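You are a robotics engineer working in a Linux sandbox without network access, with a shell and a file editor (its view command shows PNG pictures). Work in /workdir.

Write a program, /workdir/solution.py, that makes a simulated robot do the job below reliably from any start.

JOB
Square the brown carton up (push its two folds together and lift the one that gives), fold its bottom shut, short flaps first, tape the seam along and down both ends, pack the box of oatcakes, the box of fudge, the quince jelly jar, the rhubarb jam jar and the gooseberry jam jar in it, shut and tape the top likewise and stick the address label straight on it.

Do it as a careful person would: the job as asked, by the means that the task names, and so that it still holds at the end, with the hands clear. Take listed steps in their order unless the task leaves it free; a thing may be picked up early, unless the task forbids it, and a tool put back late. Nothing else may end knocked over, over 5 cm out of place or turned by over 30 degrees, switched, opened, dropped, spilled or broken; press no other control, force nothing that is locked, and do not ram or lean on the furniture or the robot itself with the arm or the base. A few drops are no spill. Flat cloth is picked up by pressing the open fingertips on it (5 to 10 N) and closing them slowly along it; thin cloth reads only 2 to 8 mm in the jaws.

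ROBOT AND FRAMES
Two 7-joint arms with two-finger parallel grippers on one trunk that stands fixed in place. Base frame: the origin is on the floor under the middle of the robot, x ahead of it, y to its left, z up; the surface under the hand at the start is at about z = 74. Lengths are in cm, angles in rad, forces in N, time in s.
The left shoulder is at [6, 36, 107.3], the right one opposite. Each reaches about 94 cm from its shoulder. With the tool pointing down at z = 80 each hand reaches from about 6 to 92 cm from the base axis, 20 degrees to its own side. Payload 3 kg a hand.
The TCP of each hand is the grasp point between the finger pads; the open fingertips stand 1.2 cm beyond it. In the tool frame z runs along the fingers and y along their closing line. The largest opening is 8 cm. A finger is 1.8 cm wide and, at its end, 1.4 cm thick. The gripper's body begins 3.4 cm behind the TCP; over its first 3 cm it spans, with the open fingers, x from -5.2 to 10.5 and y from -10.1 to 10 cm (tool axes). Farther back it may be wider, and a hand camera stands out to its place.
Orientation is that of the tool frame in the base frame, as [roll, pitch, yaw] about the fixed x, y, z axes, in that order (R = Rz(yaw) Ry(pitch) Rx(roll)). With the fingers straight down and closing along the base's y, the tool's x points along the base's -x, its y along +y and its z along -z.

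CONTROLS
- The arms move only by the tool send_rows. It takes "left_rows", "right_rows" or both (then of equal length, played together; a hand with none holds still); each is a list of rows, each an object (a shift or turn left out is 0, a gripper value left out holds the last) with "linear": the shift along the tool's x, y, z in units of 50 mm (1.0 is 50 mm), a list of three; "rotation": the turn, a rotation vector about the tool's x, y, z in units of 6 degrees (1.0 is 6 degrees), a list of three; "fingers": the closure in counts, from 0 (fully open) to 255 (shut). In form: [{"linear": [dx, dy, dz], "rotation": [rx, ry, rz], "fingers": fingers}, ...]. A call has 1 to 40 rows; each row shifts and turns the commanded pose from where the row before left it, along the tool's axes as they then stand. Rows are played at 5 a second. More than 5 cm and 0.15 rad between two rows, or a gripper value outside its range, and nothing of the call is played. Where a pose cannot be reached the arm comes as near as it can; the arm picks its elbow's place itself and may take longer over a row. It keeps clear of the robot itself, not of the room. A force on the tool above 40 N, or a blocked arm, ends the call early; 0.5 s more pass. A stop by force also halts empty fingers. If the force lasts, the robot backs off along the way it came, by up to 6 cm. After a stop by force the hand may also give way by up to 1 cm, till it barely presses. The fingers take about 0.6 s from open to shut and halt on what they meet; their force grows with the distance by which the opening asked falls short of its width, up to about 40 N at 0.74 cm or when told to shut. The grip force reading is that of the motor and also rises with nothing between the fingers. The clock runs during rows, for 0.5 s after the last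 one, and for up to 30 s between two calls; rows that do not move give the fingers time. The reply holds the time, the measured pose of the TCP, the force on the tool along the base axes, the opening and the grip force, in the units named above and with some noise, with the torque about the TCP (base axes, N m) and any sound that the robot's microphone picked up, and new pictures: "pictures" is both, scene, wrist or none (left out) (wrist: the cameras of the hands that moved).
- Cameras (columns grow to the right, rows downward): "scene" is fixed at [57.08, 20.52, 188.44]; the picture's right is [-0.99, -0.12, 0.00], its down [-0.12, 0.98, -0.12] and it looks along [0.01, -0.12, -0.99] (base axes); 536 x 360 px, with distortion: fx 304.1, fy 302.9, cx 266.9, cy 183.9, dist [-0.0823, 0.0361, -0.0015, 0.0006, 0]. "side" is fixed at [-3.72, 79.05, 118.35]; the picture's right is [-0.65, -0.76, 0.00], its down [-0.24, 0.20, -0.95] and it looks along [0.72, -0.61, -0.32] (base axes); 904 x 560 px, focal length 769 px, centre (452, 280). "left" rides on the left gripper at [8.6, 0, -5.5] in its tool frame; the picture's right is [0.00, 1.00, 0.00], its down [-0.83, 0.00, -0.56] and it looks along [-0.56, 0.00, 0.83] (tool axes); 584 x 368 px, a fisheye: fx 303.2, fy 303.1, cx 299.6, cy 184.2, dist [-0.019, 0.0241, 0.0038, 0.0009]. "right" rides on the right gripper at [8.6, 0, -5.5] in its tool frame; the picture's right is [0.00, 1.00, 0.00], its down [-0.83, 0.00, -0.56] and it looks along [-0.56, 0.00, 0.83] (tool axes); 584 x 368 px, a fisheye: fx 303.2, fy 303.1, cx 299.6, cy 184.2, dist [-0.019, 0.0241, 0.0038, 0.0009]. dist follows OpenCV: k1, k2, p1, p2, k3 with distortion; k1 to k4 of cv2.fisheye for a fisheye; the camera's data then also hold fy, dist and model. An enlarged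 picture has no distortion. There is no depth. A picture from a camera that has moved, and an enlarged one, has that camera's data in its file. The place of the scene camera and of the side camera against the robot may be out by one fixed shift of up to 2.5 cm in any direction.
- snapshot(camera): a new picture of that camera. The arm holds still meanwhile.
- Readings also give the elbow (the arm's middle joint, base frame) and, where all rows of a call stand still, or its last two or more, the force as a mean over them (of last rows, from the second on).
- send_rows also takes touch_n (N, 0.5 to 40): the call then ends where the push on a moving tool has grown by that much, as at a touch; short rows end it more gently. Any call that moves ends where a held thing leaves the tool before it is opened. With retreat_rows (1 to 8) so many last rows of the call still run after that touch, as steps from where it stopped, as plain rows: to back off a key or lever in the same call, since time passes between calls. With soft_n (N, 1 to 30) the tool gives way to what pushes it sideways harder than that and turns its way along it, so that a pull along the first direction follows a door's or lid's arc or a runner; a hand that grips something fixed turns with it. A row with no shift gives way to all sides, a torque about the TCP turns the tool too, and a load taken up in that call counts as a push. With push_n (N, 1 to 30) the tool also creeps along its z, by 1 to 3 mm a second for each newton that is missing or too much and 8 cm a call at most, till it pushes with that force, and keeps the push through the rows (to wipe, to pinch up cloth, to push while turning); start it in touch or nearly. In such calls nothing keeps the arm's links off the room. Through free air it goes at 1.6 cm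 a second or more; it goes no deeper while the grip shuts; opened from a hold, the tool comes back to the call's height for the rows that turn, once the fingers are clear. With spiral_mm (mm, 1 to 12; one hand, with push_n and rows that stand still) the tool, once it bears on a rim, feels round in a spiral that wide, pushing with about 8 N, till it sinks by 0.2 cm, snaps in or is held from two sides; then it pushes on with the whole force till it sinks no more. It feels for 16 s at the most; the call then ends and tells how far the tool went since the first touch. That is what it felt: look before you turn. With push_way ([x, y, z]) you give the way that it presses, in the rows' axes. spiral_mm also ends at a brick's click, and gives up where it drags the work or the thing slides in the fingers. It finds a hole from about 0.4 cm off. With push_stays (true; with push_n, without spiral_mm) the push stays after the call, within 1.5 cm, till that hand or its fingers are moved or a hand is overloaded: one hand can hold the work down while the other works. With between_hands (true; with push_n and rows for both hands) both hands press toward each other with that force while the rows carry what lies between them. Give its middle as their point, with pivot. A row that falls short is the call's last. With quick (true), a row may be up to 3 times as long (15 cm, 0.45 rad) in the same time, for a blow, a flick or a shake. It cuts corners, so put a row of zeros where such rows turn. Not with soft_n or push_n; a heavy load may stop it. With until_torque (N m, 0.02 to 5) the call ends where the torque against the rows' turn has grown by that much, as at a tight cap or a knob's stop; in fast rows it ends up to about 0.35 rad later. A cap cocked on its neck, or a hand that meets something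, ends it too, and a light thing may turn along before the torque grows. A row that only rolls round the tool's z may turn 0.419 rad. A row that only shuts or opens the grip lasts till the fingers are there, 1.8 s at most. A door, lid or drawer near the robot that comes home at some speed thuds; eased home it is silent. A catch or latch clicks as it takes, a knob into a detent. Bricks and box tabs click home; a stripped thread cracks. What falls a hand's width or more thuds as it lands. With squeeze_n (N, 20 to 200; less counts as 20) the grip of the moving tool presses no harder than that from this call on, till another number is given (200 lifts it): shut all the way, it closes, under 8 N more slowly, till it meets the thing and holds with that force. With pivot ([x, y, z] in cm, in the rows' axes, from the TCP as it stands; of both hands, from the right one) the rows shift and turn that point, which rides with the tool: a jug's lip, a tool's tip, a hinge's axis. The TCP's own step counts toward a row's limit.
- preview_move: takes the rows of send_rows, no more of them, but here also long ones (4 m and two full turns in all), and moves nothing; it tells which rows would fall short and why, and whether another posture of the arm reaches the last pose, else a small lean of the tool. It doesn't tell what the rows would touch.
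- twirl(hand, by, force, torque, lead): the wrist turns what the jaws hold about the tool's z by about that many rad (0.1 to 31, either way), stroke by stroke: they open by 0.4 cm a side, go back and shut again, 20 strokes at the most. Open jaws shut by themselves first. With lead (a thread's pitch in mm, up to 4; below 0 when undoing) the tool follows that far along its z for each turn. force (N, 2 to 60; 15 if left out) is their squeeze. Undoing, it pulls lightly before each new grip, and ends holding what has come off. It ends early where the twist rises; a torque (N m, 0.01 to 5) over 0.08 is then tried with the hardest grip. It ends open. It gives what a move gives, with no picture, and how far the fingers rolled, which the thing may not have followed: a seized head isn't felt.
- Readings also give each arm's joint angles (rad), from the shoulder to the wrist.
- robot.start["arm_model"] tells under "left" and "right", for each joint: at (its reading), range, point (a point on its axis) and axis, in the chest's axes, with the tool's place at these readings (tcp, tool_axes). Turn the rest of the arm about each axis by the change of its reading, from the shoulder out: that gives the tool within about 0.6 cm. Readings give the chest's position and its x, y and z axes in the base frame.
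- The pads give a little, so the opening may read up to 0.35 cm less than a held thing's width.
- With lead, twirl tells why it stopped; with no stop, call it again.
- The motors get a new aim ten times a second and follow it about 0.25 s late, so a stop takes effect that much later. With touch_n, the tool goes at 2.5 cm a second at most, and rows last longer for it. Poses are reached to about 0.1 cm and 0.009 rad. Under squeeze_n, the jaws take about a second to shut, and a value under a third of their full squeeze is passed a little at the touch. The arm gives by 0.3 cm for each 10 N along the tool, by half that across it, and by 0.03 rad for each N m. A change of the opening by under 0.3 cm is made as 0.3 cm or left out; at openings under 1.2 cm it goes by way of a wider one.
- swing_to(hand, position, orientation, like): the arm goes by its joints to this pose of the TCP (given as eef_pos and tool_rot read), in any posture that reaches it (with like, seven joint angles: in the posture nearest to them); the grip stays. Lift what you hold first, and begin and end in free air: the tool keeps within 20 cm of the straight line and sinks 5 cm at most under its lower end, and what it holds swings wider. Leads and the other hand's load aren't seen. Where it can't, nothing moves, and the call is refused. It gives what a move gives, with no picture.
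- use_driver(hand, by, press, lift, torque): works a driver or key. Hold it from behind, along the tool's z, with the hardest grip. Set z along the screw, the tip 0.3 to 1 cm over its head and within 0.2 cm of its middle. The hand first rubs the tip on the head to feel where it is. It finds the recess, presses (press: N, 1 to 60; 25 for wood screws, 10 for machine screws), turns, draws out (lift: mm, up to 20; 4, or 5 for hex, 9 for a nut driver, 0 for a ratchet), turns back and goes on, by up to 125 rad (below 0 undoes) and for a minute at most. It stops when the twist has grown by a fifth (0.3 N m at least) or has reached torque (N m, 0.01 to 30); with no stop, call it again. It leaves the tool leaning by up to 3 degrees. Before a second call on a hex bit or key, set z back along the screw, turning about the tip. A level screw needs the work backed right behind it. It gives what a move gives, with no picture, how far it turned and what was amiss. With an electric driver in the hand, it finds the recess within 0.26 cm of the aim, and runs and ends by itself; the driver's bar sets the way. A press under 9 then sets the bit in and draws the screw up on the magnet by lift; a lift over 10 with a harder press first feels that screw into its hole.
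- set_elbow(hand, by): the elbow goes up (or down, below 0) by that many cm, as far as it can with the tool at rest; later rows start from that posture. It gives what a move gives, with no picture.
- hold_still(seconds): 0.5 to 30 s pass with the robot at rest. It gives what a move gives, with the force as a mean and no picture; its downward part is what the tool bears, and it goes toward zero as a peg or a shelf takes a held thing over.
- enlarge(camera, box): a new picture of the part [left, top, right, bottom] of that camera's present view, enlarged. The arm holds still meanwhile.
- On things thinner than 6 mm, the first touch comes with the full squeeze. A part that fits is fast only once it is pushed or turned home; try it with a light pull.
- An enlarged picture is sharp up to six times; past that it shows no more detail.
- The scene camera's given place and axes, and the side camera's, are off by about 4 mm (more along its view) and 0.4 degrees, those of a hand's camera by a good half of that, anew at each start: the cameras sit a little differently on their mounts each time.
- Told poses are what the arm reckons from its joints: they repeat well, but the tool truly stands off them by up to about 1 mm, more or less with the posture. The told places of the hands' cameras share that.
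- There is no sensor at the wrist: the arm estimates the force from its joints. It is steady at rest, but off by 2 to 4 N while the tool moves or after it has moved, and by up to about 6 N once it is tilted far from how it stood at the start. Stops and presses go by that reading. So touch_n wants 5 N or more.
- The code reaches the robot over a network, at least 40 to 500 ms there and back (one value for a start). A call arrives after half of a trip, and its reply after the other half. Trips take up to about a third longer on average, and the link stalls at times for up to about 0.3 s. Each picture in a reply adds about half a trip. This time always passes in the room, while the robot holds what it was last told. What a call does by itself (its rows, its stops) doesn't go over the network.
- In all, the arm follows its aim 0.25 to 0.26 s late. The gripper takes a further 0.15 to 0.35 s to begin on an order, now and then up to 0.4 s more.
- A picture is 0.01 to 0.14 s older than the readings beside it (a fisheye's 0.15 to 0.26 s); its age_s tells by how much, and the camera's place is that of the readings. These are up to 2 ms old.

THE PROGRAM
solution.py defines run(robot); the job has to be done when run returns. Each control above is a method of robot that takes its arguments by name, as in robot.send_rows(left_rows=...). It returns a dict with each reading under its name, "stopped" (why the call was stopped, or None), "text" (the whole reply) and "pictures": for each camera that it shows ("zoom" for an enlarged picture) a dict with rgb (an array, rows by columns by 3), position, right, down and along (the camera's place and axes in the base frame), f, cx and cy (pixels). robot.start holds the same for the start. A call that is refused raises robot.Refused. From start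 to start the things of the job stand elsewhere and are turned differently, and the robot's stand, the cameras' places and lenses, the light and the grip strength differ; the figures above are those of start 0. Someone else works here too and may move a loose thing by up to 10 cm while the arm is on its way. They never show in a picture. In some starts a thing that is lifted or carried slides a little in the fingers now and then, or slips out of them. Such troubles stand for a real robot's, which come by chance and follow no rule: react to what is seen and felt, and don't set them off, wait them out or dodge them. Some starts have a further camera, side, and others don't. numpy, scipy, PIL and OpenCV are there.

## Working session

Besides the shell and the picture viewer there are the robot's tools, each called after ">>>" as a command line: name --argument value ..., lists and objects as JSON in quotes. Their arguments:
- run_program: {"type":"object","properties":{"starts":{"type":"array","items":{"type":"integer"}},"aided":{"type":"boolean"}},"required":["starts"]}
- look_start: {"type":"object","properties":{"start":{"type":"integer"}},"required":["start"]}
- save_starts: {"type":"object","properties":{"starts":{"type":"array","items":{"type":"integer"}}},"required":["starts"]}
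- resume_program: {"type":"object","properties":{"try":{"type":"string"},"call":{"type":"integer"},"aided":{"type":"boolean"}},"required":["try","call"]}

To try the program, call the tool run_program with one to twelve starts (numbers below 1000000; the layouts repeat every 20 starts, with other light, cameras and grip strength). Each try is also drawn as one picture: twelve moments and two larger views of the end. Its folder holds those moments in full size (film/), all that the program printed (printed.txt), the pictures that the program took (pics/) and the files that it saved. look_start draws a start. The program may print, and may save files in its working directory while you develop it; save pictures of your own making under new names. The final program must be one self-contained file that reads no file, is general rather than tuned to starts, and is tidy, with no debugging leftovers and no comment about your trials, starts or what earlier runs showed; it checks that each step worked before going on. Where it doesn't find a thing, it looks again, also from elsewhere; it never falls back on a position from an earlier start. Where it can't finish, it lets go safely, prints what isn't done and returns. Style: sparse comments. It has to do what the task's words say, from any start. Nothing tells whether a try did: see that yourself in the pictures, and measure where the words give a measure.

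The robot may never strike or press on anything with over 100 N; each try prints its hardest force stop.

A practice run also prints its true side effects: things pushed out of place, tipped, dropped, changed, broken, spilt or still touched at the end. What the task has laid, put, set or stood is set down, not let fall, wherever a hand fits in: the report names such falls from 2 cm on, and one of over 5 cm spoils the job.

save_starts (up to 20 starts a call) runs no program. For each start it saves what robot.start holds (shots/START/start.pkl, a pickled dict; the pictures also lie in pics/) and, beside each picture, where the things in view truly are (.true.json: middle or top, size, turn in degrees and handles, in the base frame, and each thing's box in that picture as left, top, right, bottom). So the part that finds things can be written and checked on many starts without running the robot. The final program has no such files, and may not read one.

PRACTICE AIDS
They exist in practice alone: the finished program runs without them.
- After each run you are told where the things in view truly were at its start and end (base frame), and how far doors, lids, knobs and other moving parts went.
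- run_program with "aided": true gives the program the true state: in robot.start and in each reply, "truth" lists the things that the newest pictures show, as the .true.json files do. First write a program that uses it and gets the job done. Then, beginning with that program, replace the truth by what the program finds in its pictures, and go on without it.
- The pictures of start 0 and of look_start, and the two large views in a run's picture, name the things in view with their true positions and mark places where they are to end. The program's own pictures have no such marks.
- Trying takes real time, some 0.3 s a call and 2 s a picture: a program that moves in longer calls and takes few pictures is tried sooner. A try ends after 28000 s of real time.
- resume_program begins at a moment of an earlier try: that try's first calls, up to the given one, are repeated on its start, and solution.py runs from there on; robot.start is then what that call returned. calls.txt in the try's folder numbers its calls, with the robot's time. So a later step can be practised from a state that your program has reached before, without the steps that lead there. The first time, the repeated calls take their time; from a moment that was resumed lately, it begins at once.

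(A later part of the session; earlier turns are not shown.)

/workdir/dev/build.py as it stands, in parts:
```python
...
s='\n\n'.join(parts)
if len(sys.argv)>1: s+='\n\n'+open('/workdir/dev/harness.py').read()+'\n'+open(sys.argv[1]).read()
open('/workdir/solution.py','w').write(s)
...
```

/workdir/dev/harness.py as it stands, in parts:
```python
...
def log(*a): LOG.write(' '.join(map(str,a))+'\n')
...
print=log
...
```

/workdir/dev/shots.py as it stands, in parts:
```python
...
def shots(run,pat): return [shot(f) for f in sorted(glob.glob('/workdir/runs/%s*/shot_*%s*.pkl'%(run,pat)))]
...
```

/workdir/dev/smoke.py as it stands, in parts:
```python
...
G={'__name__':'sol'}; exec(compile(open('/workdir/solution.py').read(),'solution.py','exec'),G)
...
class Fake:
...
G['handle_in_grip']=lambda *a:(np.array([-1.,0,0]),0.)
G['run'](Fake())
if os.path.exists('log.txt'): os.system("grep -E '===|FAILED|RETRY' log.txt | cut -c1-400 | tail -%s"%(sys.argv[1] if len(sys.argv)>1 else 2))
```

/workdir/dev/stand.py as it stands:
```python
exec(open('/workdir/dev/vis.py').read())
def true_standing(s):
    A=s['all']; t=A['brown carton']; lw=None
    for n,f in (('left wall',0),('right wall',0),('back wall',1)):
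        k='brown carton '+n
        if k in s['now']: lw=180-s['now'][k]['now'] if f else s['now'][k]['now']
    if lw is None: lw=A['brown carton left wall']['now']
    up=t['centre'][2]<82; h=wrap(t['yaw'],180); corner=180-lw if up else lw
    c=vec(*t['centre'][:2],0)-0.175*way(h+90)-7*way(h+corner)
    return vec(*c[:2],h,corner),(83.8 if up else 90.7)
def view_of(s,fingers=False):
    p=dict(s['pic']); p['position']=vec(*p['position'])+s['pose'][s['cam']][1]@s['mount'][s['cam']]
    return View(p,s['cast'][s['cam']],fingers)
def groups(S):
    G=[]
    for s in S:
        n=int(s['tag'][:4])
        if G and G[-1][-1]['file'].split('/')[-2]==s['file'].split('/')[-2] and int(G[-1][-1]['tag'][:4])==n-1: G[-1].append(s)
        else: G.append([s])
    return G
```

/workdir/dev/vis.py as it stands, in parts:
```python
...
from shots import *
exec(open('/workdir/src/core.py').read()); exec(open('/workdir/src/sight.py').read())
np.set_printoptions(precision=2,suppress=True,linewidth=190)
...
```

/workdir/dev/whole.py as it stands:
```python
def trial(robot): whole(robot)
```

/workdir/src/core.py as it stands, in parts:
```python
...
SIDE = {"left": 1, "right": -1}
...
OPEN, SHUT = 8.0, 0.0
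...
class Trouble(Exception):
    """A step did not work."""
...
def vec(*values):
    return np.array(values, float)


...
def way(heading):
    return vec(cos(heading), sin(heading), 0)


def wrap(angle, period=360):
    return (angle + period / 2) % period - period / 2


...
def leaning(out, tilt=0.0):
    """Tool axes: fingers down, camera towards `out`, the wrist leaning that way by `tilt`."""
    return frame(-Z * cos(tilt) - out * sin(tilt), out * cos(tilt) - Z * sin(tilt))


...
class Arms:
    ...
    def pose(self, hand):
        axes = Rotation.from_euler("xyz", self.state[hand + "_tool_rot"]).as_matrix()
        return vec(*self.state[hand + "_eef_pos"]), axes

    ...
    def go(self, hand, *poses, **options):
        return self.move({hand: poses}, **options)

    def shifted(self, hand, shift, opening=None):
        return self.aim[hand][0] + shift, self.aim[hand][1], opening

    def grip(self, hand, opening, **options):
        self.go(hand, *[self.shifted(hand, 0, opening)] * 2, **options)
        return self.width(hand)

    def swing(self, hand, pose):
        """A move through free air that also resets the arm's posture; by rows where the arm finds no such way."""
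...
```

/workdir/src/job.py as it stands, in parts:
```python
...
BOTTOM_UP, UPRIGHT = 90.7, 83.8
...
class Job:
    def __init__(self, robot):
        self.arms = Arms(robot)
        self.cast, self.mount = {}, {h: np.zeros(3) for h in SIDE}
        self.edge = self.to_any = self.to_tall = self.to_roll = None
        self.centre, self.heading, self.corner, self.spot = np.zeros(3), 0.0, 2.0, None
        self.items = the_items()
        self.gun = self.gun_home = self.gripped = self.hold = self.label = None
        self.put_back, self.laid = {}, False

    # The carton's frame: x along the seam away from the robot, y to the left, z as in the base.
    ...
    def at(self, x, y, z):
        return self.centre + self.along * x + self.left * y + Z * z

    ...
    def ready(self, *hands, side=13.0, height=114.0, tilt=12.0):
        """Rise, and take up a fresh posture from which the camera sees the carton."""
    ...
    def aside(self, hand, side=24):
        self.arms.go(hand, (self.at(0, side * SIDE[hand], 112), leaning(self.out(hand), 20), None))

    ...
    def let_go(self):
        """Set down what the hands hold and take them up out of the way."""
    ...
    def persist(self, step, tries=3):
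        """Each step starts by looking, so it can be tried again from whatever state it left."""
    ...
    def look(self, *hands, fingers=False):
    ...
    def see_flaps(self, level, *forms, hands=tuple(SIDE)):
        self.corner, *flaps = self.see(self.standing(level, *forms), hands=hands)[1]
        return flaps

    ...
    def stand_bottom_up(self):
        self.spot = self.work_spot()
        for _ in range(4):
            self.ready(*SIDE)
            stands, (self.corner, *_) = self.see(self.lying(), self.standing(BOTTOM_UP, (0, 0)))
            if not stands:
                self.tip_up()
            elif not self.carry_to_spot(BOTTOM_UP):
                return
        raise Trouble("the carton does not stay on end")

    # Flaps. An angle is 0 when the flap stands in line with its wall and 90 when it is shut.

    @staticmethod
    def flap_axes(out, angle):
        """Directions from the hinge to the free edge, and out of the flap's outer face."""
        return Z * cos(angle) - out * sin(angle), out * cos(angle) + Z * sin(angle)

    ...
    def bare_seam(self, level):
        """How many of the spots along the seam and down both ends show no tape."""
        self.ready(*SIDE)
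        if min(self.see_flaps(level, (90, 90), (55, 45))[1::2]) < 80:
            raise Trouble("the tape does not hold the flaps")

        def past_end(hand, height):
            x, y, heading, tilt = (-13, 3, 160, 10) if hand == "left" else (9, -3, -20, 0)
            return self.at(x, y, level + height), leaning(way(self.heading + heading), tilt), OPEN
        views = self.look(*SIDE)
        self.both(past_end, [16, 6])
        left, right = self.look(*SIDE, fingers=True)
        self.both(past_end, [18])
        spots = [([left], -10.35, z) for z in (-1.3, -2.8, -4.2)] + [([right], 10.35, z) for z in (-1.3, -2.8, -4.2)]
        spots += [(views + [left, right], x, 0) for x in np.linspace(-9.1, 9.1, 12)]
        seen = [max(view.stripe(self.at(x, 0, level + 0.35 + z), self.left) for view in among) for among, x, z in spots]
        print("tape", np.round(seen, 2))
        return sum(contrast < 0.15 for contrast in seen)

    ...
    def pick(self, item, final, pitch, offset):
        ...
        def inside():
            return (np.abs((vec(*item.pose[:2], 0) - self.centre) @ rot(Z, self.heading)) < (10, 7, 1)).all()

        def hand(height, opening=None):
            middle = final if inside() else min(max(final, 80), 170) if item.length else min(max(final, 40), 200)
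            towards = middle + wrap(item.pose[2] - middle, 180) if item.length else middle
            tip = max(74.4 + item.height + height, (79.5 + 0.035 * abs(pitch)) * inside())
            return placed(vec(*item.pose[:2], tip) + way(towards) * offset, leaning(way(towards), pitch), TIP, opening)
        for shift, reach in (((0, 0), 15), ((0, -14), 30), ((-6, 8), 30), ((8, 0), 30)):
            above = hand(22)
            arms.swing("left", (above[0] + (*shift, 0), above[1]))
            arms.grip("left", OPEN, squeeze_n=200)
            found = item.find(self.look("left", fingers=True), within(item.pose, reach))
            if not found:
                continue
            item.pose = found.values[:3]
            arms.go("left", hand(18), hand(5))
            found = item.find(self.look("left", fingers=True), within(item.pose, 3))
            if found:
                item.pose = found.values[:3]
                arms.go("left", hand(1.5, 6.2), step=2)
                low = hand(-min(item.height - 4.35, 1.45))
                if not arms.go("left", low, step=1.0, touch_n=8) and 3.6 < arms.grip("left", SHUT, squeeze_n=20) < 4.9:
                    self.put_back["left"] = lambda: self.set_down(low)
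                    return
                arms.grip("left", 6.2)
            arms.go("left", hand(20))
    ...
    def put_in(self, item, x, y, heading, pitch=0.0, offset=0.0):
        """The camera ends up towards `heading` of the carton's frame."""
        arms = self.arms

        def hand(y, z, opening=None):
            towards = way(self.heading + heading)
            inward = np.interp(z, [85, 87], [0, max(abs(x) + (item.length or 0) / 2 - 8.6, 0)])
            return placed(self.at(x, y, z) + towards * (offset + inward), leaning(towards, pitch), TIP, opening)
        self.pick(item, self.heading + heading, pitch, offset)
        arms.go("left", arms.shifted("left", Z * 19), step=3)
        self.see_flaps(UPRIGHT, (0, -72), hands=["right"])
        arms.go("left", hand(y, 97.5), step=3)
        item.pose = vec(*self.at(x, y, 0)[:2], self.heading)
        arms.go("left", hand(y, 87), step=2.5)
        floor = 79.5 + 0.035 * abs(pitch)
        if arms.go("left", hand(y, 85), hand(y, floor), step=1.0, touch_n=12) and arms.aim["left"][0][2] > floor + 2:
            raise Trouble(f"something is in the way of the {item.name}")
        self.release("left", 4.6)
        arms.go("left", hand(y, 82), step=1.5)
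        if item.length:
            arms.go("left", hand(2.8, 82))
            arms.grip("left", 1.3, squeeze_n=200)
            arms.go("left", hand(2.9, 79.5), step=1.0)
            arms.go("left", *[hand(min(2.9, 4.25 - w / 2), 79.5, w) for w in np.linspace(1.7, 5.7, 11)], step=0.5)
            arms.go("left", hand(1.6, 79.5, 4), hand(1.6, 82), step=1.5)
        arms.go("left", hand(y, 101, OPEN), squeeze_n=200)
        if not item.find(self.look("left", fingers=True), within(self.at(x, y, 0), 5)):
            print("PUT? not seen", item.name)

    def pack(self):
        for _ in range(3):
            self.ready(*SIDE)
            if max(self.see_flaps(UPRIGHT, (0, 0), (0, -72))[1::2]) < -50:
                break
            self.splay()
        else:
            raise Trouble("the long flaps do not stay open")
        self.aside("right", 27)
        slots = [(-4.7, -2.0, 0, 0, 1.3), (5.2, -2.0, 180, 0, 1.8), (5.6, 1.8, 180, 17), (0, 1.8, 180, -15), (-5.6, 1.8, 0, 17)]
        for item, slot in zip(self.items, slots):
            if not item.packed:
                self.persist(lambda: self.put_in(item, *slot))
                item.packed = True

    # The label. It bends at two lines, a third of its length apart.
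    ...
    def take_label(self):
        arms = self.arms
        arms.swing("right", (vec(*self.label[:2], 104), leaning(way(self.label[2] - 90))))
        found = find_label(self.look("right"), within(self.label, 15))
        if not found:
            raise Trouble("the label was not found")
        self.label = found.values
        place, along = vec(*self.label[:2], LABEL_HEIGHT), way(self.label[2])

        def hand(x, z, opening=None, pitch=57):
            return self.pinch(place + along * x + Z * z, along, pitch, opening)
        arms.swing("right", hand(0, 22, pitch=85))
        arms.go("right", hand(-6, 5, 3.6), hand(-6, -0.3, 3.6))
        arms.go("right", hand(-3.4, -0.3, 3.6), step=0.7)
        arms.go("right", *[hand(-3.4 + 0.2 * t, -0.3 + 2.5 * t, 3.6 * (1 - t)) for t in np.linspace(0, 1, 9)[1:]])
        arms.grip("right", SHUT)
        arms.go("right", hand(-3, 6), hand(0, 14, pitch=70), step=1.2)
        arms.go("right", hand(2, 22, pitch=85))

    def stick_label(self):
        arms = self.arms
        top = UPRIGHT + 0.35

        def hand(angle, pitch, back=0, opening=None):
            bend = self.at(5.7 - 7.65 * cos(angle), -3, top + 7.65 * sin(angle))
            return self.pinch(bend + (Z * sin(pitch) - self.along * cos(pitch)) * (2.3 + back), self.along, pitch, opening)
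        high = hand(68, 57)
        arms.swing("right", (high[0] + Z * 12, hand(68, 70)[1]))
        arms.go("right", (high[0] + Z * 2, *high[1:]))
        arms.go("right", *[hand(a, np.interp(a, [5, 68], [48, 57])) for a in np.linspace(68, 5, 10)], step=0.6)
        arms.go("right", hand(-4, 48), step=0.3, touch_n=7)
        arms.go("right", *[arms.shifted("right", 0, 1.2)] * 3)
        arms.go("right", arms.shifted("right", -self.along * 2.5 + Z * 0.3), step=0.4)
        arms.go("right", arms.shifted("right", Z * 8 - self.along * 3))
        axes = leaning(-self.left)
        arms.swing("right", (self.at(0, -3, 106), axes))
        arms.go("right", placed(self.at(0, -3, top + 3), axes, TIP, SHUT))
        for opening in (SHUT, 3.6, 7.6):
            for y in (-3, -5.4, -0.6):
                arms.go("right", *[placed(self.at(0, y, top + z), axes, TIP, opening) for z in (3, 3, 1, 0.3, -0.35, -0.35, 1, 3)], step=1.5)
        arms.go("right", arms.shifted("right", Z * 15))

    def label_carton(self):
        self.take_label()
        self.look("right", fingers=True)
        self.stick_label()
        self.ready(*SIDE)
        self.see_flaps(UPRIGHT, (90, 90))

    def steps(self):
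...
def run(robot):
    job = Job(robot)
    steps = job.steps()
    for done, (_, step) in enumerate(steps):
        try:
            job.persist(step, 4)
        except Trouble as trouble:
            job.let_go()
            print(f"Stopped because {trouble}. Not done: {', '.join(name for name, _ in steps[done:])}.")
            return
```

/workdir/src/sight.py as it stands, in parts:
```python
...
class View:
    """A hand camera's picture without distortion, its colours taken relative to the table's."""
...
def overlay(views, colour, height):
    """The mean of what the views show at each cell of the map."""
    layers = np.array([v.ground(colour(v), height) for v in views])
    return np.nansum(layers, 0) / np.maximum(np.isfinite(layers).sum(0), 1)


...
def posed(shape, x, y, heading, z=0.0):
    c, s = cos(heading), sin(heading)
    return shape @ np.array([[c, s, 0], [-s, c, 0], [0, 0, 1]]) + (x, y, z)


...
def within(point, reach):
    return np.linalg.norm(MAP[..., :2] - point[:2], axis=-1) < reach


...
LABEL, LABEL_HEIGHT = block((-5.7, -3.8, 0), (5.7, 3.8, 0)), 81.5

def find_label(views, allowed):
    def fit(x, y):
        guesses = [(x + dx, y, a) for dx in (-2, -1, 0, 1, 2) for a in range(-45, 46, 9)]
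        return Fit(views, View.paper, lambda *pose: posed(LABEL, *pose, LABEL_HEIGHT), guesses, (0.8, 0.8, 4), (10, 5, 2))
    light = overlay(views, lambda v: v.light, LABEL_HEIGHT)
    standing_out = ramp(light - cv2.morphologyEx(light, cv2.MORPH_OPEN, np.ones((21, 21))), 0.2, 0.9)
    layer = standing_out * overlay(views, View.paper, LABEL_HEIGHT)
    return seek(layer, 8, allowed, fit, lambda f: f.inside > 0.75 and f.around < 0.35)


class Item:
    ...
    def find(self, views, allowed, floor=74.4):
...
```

View /tmp/m.png

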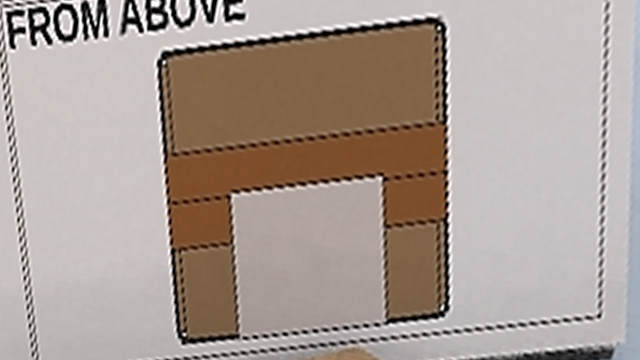

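```bash
cd /workdir && grep -h "^SEE" runs/064_start34/log.txt | cut -c1-175 | sed -n 5,24p
```

```text
SEE [ 43.76  -0.83 -29.  ] -> [ 43.75  -0.78 -28.91] 0 [77.] [573 0.000 0.13] [208 0.075 0.44] cpu 0.9 | true [44.7, 0.6, 74.2] -119.0/0 bb=0 bt=0 Bw=103 lb=0 lt=0 lw=77 rb=-0
SEE [48.5  7.   0. ] -> [48.53  6.9  -0.32] 1 [76.  2.  0.  1.  5.] [89 0.185 0.50] [591 0.002 0.12] cpu 1.0 | true [50.2, 14.0, 85.9] -180.0/90 bb=-0 bt=-0 Bw=103 fb=0 lb=0 l
SEE [48.53  6.9  -0.32] -> [48.54  6.9  -0.02] 0 [76.  1. -0.  1.  6.] [597 0.001 0.12] cpu 0.7 | true [50.2, 14.0, 85.9] -180.0/90 bb=-0 bt=-0 Bw=103 fb=0 lb=0 lw=77 rb=-0 rw
SEE [48.54  6.9  -0.02] -> [48.76  6.47 -3.5 ] 0 [86. 58.  1. 56.  4.] [496 0.005 0.07] cpu 0.6 | true [49.6, 13.6, 85.9] 176.0/90 bb=-2 bt=1 Bw=93 fb=0 ft=-0 lb=51 lw=87 rb=5
SEE [48.76  6.47 -3.5 ] -> [49.32  6.32 -5.59] 0 [89. 88. 89. 92. 90.] [182 0.002 0.04] cpu 0.4 | true [50.6, 13.2, 85.9] 175.0/90 bb=90 bt=4 Bw=93 fb=90 lb=90 lw=87 rb=90 rt=
SEE [49.32  6.32 -5.59] -> [49.42  6.24 -4.88] 0 [ 89. 101.  95.  88.  96.] [362 0.005 0.06] cpu 0.6 | true [50.6, 13.3, 85.9] 175.0/90 bb=90 bt=2 Bw=93 fb=90 ft=1 lb=90 lw=87
SEE [49.42  6.24 -4.88] -> [49.4   6.27 -5.3 ] 1 [89. 93. 96. 97. 95.] [170 0.062 0.34] [374 0.005 0.06] cpu 0.9 | true [50.6, 13.3, 85.9] 175.0/90 bb=90 bt=2 Bw=93 fb=90 lb=9
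SEE [49.4   6.27 -5.3 ] -> [49.2   6.6  -2.61] 0 [] [314 0.007 0.10] [180 0.101 0.23] cpu 0.9 | true [50.2, 13.5, 84.4] -96.0/93 bb=90 bt=1 Bw=93 fb=90 ft=1 rb=90 rt=-0 rw=87
SEE [48.5   7.   -2.61] -> [48.1   6.83 -3.18] 1 [93.  1.  2.  3.  4.] [159 0.058 0.36] [528 0.001 0.04] cpu 0.9 | true [48.3, 14.1, 79.0] -3.0/90 bb=90 bt=0 Bw=93 ft=1 lt=1 l
SEE [48.1   6.83 -3.18] -> [48.16  6.86 -3.38] 0 [93.  2.  3.  2.  4.] [520 0.001 0.04] cpu 0.7 | true [48.3, 14.1, 79.0] -3.0/90 bt=0 Bw=93 fb=90 ft=1 lt=1 lw=87 rt=-0 rw=87
SEE [48.16  6.86 -3.38] -> [47.94  6.78 -3.64] 0 [ 93.   1. -71.   3. -72.] [596 0.000 0.04] cpu 0.6 | true [48.2, 14.0, 79.0] -3.0/90 bt=-68 Bw=93 fb=90 ft=-69 lt=1 lw=87 rt=
SEE [47.94  6.78 -3.64] -> [47.97  6.75 -3.75] 0 [ 93.   1. -69.   3. -70.] [254 0.001 0.05] cpu 0.4 | true [48.2, 14.0, 79.0] -3.0/90 bt=-68 Bw=93 fb=90 ft=-69 lt=1 rt=-0
SEE [47.97  6.75 -3.75] -> [47.98  6.61 -3.79] 0 [ 93.   2. -71.   2. -70.] [243 0.003 0.08] cpu 0.4 | true [48.2, 13.9, 79.0] -4.0/90 bt=-68 fb=90 ft=-69 lt=1 lw=87 rt=-0 rw=
SEE [47.98  6.61 -3.79] -> [47.75  6.28 -4.55] 0 [ 93.   1. -69.   3. -69.] [244 0.003 0.08] cpu 0.4 | true [48.1, 13.5, 79.0] -5.0/90 bt=-68 fb=90 ft=-70 lb=90 lt=1 lw=87 rt=
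SEE [47.75  6.28 -4.55] -> [47.77  5.93 -4.47] 0 [ 94.   1. -68.   2. -69.] [246 0.003 0.08] cpu 0.4 | true [48.1, 13.2, 79.0] -4.0/90 bt=-68 fb=90 ft=-70 lt=1 lw=87 rt=-0 rw=
SEE [47.77  5.93 -4.47] -> [47.81  5.98 -4.43] 0 [ 93.   1. -71.   2. -69.] [239 0.001 0.10] cpu 0.4 | true [48.1, 13.2, 79.0] -4.0/90 bt=-68 fb=90 ft=-70 lt=1 lw=87 rt=-0
SEE [47.81  5.98 -4.43] -> [47.77  6.   -4.59] 0 [ 93.   1. -71.   2. -71.] [592 0.003 0.07] cpu 0.6 | true [48.1, 13.2, 79.0] -4.0/90 bt=-68 Bw=93 fb=90 ft=-70 lt=1 lw=87 rt=
SEE [47.77  6.   -4.59] -> [47.65  6.03 -4.89] 0 [ 94.  51. -70.  69. -71.] [445 0.006 0.09] cpu 0.6 | true [48.1, 13.2, 79.0] -4.0/90 bt=-68 Bw=93 fb=90 ft=-69 lt=51 lw=87 rt
SEE [47.65  6.03 -4.89] -> [47.59  6.11 -3.98] 0 [ 95.  93. 100.  90.  91.] [163 0.000 0.00] cpu 0.4 | true [48.1, 13.4, 79.0] -4.0/90 bt=90 Bw=93 fb=90 ft=90 lb=90 lt=90 lw=8
SEE [47.59  6.11 -3.98] -> [47.8   6.11 -3.99] 0 [93. 81. 39. 63. 39.] [370 0.003 0.09] cpu 0.6 | true [48.1, 13.4, 79.0] -4.0/90 bb=90 bt=36 Bw=93 fb=90 ft=35 lt=88 lw=87 rt=
```

```bash
cd /workdir && grep -H -B2 "left the tool" runs/*/log.txt | grep -v RETRY | cut -c6-200 | sed 's/log.txt//' | head -50
```

```text
046_start10/:trial:527 t=517 L[45.3  1.  85.7] F[-2 -2  6] w4.2 R[ 53.3 -32.2 106.9] F[ 2  0 -2] w0.0 | [49.8, 8.6, 79.0] 0.0/90 bt=86 ft=87 lt=90 rt=90 heard: thud stopped (right hand): t

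046_start10/-  File "solution.py", line 202, in swing
046_start10/-    raise Trouble(reply["stopped"])
046_start10/:<run_path>.Trouble: stopped (right hand): the held thing left the tool; the commanded pose is now the measured one

047_start10/-   [57.6, -34.1, 76.9]
047_start10/-1 (array([-4. ,  1.8,  1.4]), 1, 2.18, 43.1, [-0.39, 0.32, 0.07]) (array([-4. ,  1.7,  1.4]), 90, 2.18, 43.3, [-0.05, 0.33, -0.3]) (array([-4. ,  1.8,  1.3]), 0, 2.18, 43.3, [
047_start10/:return_gun:346 t=45 R[ 53.7 -35.8  80.2] F[-2  0  0] w0.0 | [50.5, -1.3, 74.2] -94.0/0 Bw=178 stopped in row 7 (right hand): the held thing left the tool; the commanded pose i

047_start10/-  File "solution.py", line 167, in move
047_start10/-    raise Trouble(reply["stopped"])
047_start10/:<run_path>.Trouble: stopped in row 7 (right hand): the held thing left the tool; the commanded pose is now the measured one

047_start15/-return_gun:347 t=80 R[ 49.5 -32.1  78.2] F[ 0 -1 -2] w2.2 stopped in row 7 (right hand): the force on the tool changed by as much as was asked; the commanded pose now lies on 
047_start15/-   [53.7, -30.7, 76.9]
047_start15/:take_gun:340 t=93 R[ 49.6 -32.1  87.6] F[-1  0 -1] w0.0 stopped in row 4 (right hand): the held thing left the tool; the commanded pose is now the measured one

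047_start15/-  File "solution.py", line 167, in move
047_start15/-    raise Trouble(reply["stopped"])
047_start15/:<run_path>.Trouble: stopped in row 4 (right hand): the held thing left the tool; the commanded pose is now the measured one

048_start10/-3 [-4.   1.8 -0.3]/1 [-3.9  1.8 -0.2]/90 [-4.   1.7 -0.3]/1
048_start10/-return_gun:347 t=104 R[ 53.5 -30.8  76.7] F[ 0 -2 -3] w2.2 | [49.2, -0.3, 74.5] -86.0/2 Bw=178 stopped in row 7 (right hand): the force on the tool changed by as much as was a
048_start10/:take_gun:340 t=117 R[ 53.4 -30.6  88. ] F[-1  0 -1] w0.0 | [49.1, -0.1, 74.2] -85.0/0 Bw=178 stopped in row 4 (right hand): the held thing left the tool; the commanded pose is

048_start10/-  File "solution.py", line 167, in move
048_start10/-    raise Trouble(reply["stopped"])
048_start10/:<run_path>.Trouble: stopped in row 4 (right hand): the held thing left the tool; the commanded pose is now the measured one

048_start15/-return_gun:347 t=39 R[ 49.2 -27.6  76.7] F[-1  0 -2] w2.2 stopped in row 7 (right hand): the force on the tool changed by as much as was asked; the commanded pose now lies on 
048_start15/-1 [-4.   1.7 -0.2]/0 [-4.1  1.8 -0.3]/90 [-4.   1.6 -0.2]/0
048_start15/:return_gun:346 t=63 R[ 49.1 -27.4  82.4] F[-2  0  0] w0.0 heard: thud stopped in row 7 (right hand): the held thing left the tool; the commanded pose is now the measured one

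048_start15/-  File "solution.py", line 167, in move
048_start15/-    raise Trouble(reply["stopped"])
048_start15/:<run_path>.Trouble: stopped in row 7 (right hand): the held thing left the tool; the commanded pose is now the measured one

058_start20/-#215 pick:1051 t=389 L[67.8 38.1 80. ] F[0 0 2] w6.2
058_start20/-#216 pick:1051 t=391 L[67.8 38.1 80. ] F[0 0 2] w3.9
058_start20/:#217 put_in:1066 t=394 L[67.8 38.  98.9] F[-1  0  2] w1.1 heard: thud stopped in row 7 (left hand): the held thing left the tool; the commanded pose is now the measured one
058_start20/:FAILED Slip('stopped in row 7 (left hand): the held thing left the tool; the commanded pose is now the measured one') [('whole', 1262), ('pack', 1088), ('put_logged', 1242), (

060_start10/-GUN upright centre [-3.95  1.74  1.34] handle [5.39 0.09 1.32] pivot 0.2 w 2.18 43.0
060_start10/-#401 return_gun:895 t=742 R[ 53.4 -35.7  78.2] F[ 0 -2 -2] w2.2 stopped in row 7 (right hand): the force on the tool changed by as much as was asked; the commanded pose now li
060_start10/:#409 take_gun:885 t=753 R[ 53.3 -35.4  89.8] F[-2 -1 -1] w0.0 stopped in row 4 (right hand): the held thing left the tool; the commanded pose is now the measured one

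060_start15/-ITEM quince jelly jar w 4.0 (array([-0.04,  0.02,  2.96]), 0)
060_start15/-#127 trial:1313 t=272 L[48.4 47.8 80.4] F[ 2 -3  1] w4.0 stopped in row 9 (left hand): the force on the tool changed by as much as was asked; the commanded pose now lies on th
060_start15/:#135 trial:1310 t=289 L[44.5 39.5 93.5] F[ 1 -1  0] w1.5 | [44.3, 5.1, 74.2] -98.0/0 Bw=106 lw=74 rw=74 stopped in row 5 (left hand): the held thing left the tool; the command
```

```bash
cd /workdir && python3 - <<'E'
import re
p='src/job.py'; s=open(p).read()
def sub(a,b,n=1):
    global s
    assert s.count(a)>=1,a
    s=s.replace(a,b,n)
sub('''        def hand(height, opening=None):
            middle = final if inside() else min(max(final, 80), 170) if item.length else min(max(final, 40), 200)
            towards = middle + wrap(item.pose[2] - middle, 180) if item.length else middle
            tip = max(74.4 + item.height + height, (79.5 + 0.035 * abs(pitch)) * inside())
''','''        def hand(height, opening=None, crosswise=False):
            middle = final if inside() else min(max(final, 80), 170) if item.length else min(max(final, 40), 200)
            towards = middle + wrap(item.pose[2] - middle, 180) if item.length else middle
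            towards += math.copysign(90, 130 - towards) * crosswise
            tip = max(74.4 + item.height + height, (79.5 + 0.035 * abs(pitch)) * inside())
''')
sub('''            above = hand(22)
            arms.swing("left", (above[0] + (*shift, 0), above[1]))
            arms.grip("left", OPEN, squeeze_n=200)
            found = item.find(self.look("left", fingers=True), within(item.pose, reach))
''','''            # Glare may hide an end of a box, so it is seen from the side first.
            above = hand(21, crosswise=bool(item.length))
            arms.swing("left", (above[0] + (*shift, 0), above[1]))
            arms.grip("left", OPEN, squeeze_n=200)
            views = self.look("left", fingers=True)
            found = item.find(views, within(item.pose, reach))
''')
sub('''            found = item.find(self.look("left", fingers=True), within(item.pose, 3))
''','''            found = item.find(views * bool(item.length) + self.look("left", fingers=True), within(item.pose, 3))
''')
sub('''        def hand(y, z, opening=None):
            towards = way(self.heading + heading)
''','''        def hand(y, z, opening=None):
            towards = way(self.heading + heading)
''')
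sub('''        arms.go("left", hand(y, 87), step=2.5)
        floor = 79.5 + 0.035 * abs(pitch)
        if arms.go("left", hand(y, 85), hand(y, floor), step=1.0, touch_n=12) and arms.aim["left"][0][2] > floor + 2:
            raise Trouble(f"something is in the way of the {item.name}")
''','''        floor = 79.5 + 0.035 * abs(pitch)
        for x, y in ((x, y), (x + 0.7, y + 0.3), (x - 0.7, y + 0.3)):
            arms.go("left", hand(y, 87), step=2.5)
            if not arms.go("left", hand(y, 85), hand(y, floor), step=1.0, touch_n=12) or arms.aim["left"][0][2] < floor + 2:
                break
            arms.go("left", hand(y, 87), step=1.5)
        else:
            raise Trouble(f"something is in the way of the {item.name}")
''')
sub('''        if not item.find(self.look("left", fingers=True), within(self.at(x, y, 0), 5)):
            print("PUT? not seen", item.name)
''','''        if not item.find(self.look("left", fingers=True), within(item.pose, 5)):
            arms.go("left", (self.at(x, y, 103), leaning(self.left), OPEN))
            if not item.find(self.look("left", fingers=True), within(item.pose, 5)):
                raise Trouble(f"the {item.name} does not stand in the carton")
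        item.packed = True
''')
sub('''                self.persist(lambda: self.put_in(item, *slot))
                item.packed = True
''','''                self.put_in(item, *slot)
''')
sub('''        print("tape", np.round(seen, 2))
''','')
sub('''        arms.go("right", hand(2, 22, pitch=85))

    def stick_label(self):
''','''        arms.go("right", hand(2, 22, pitch=85))
        if find_label(self.look("right"), within(self.label, 6)):
            arms.grip("right", 3.6)
            raise Trouble("the label was missed")

    def lay_label(self):
''')
sub('''        arms.go("right", hand(-4, 48), step=0.3, touch_n=7)
''','''        self.label_laid = True
        arms.go("right", hand(-4, 48), step=0.3, touch_n=7)
''')
sub('''        arms.go("right", arms.shifted("right", Z * 8 - self.along * 3))
        axes = leaning(-self.left)
''','''        arms.go("right", arms.shifted("right", Z * 8 - self.along * 3))

    def press_label(self):
        arms = self.arms
        top, axes = UPRIGHT + 0.35, leaning(-self.left)
''')
sub('''        self.take_label()
        self.look("right", fingers=True)
        self.stick_label()
        self.ready(*SIDE)
        self.see_flaps(UPRIGHT, (90, 90))
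''','''        self.ready(*SIDE)
        self.aside("left")
        if not self.label_held:
            self.take_label()
            self.label_held = True
        if not self.label_laid:
            self.see_flaps(UPRIGHT, (90, 90), hands=["left"])
            self.lay_label()
        self.press_label()
        self.ready(*SIDE)
        found = find_label(self.look(*SIDE), within(self.centre, 8), UPRIGHT + 0.35)
        if not found or abs(wrap(found.values[2] - self.heading, 180)) > 6:
            raise Trouble("the label does not lie straight on the carton")
''')
sub('''        self.put_back, self.laid = {}, False
''','''        self.put_back = {}
        self.laid = self.label_held = self.label_laid = False
''')
sub('''        except Trouble as trouble:
            job.let_go()''','''        except (Trouble, robot.Refused) as trouble:
            job.let_go()''')
open(p,'w').write(s)
p='src/sight.py'; s=open(p).read()
sub('def find_label(views, allowed):','def find_label(views, allowed, height=LABEL_HEIGHT):')
sub('posed(LABEL, *pose, LABEL_HEIGHT)','posed(LABEL, *pose, height)')
sub('overlay(views, lambda v: v.light, LABEL_HEIGHT)','overlay(views, lambda v: v.light, height)')
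sub('overlay(views, View.paper, LABEL_HEIGHT)','overlay(views, View.paper, height)')
open(p,'w').write(s)
p='dev/smoke.py'; s=open(p).read()
sub("'taped'","'bare_seam'")
sub("G['run'](Fake())","""G['View'].stripe=lambda *a:0.5
_fl=G['find_label']; _if=G['Item'].find
class F0:
    def __init__(s,v): s.values=np.array(v,float)
def fl(views,allowed,height=None):
    import traceback; st=[x.name for x in traceback.extract_stack()]
    if 'survey' in st: return _fl(views,allowed)
    SEQ['l']=SEQ.get('l',0)+1
    return None if SEQ['l']==2 else F0([50,-40,0])
G['find_label']=fl
G['Item'].find=lambda s,v,a,**k: _if(s,v,a,**k) if s.pose is None else F0([*s.pose,2])
G['run'](Fake())""")
open(p,'w').write(s)
p='dev/harness.py'; s=open(p).read()
s+='''_stripe=View.stripe; STRIPES=[]
def stripe_logged(self,*a): r=_stripe(self,*a); STRIPES.append(r); return r
View.stripe=stripe_logged
_bare=Job.bare_seam
def bare_logged(self,*a):
    del STRIPES[:]; r=_bare(self,*a)
    log('tape',r,np.round(STRIPES[:6],2),np.round(np.reshape(STRIPES[6:],(12,-1)).max(1),1) if STRIPES else ''); return r
Job.bare_seam=bare_logged
'''
open(p,'w').write(s)
E
cat > /tmp/a.py <<'E'
exec(open('/workdir/dev/stand.py').read())
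S=shots('064_start34','label')
f=find_label([view_of(S[2]),view_of(S[3])],within(S[2]['centre'],8),84.15); print(f and (f.values,f.inside,f.around))
print(find_label([view_of(S[1])],within(vec(48.9,-44.3,0),6)))
E
python3 /tmp/a.py; python3 dev/build.py dev/whole.py && python3 dev/smoke.py 3 2>/dev/null
```

```text
(array([47.45,  3.11, -4.61]), np.float64(0.9246873771619497), np.float64(0.04837737845776597))
None
=== STEP 7 shutting and taping the top call 254 t=487
=== STEP 8 sticking the label on call 330 t=659
=== END call 368 t=739
```

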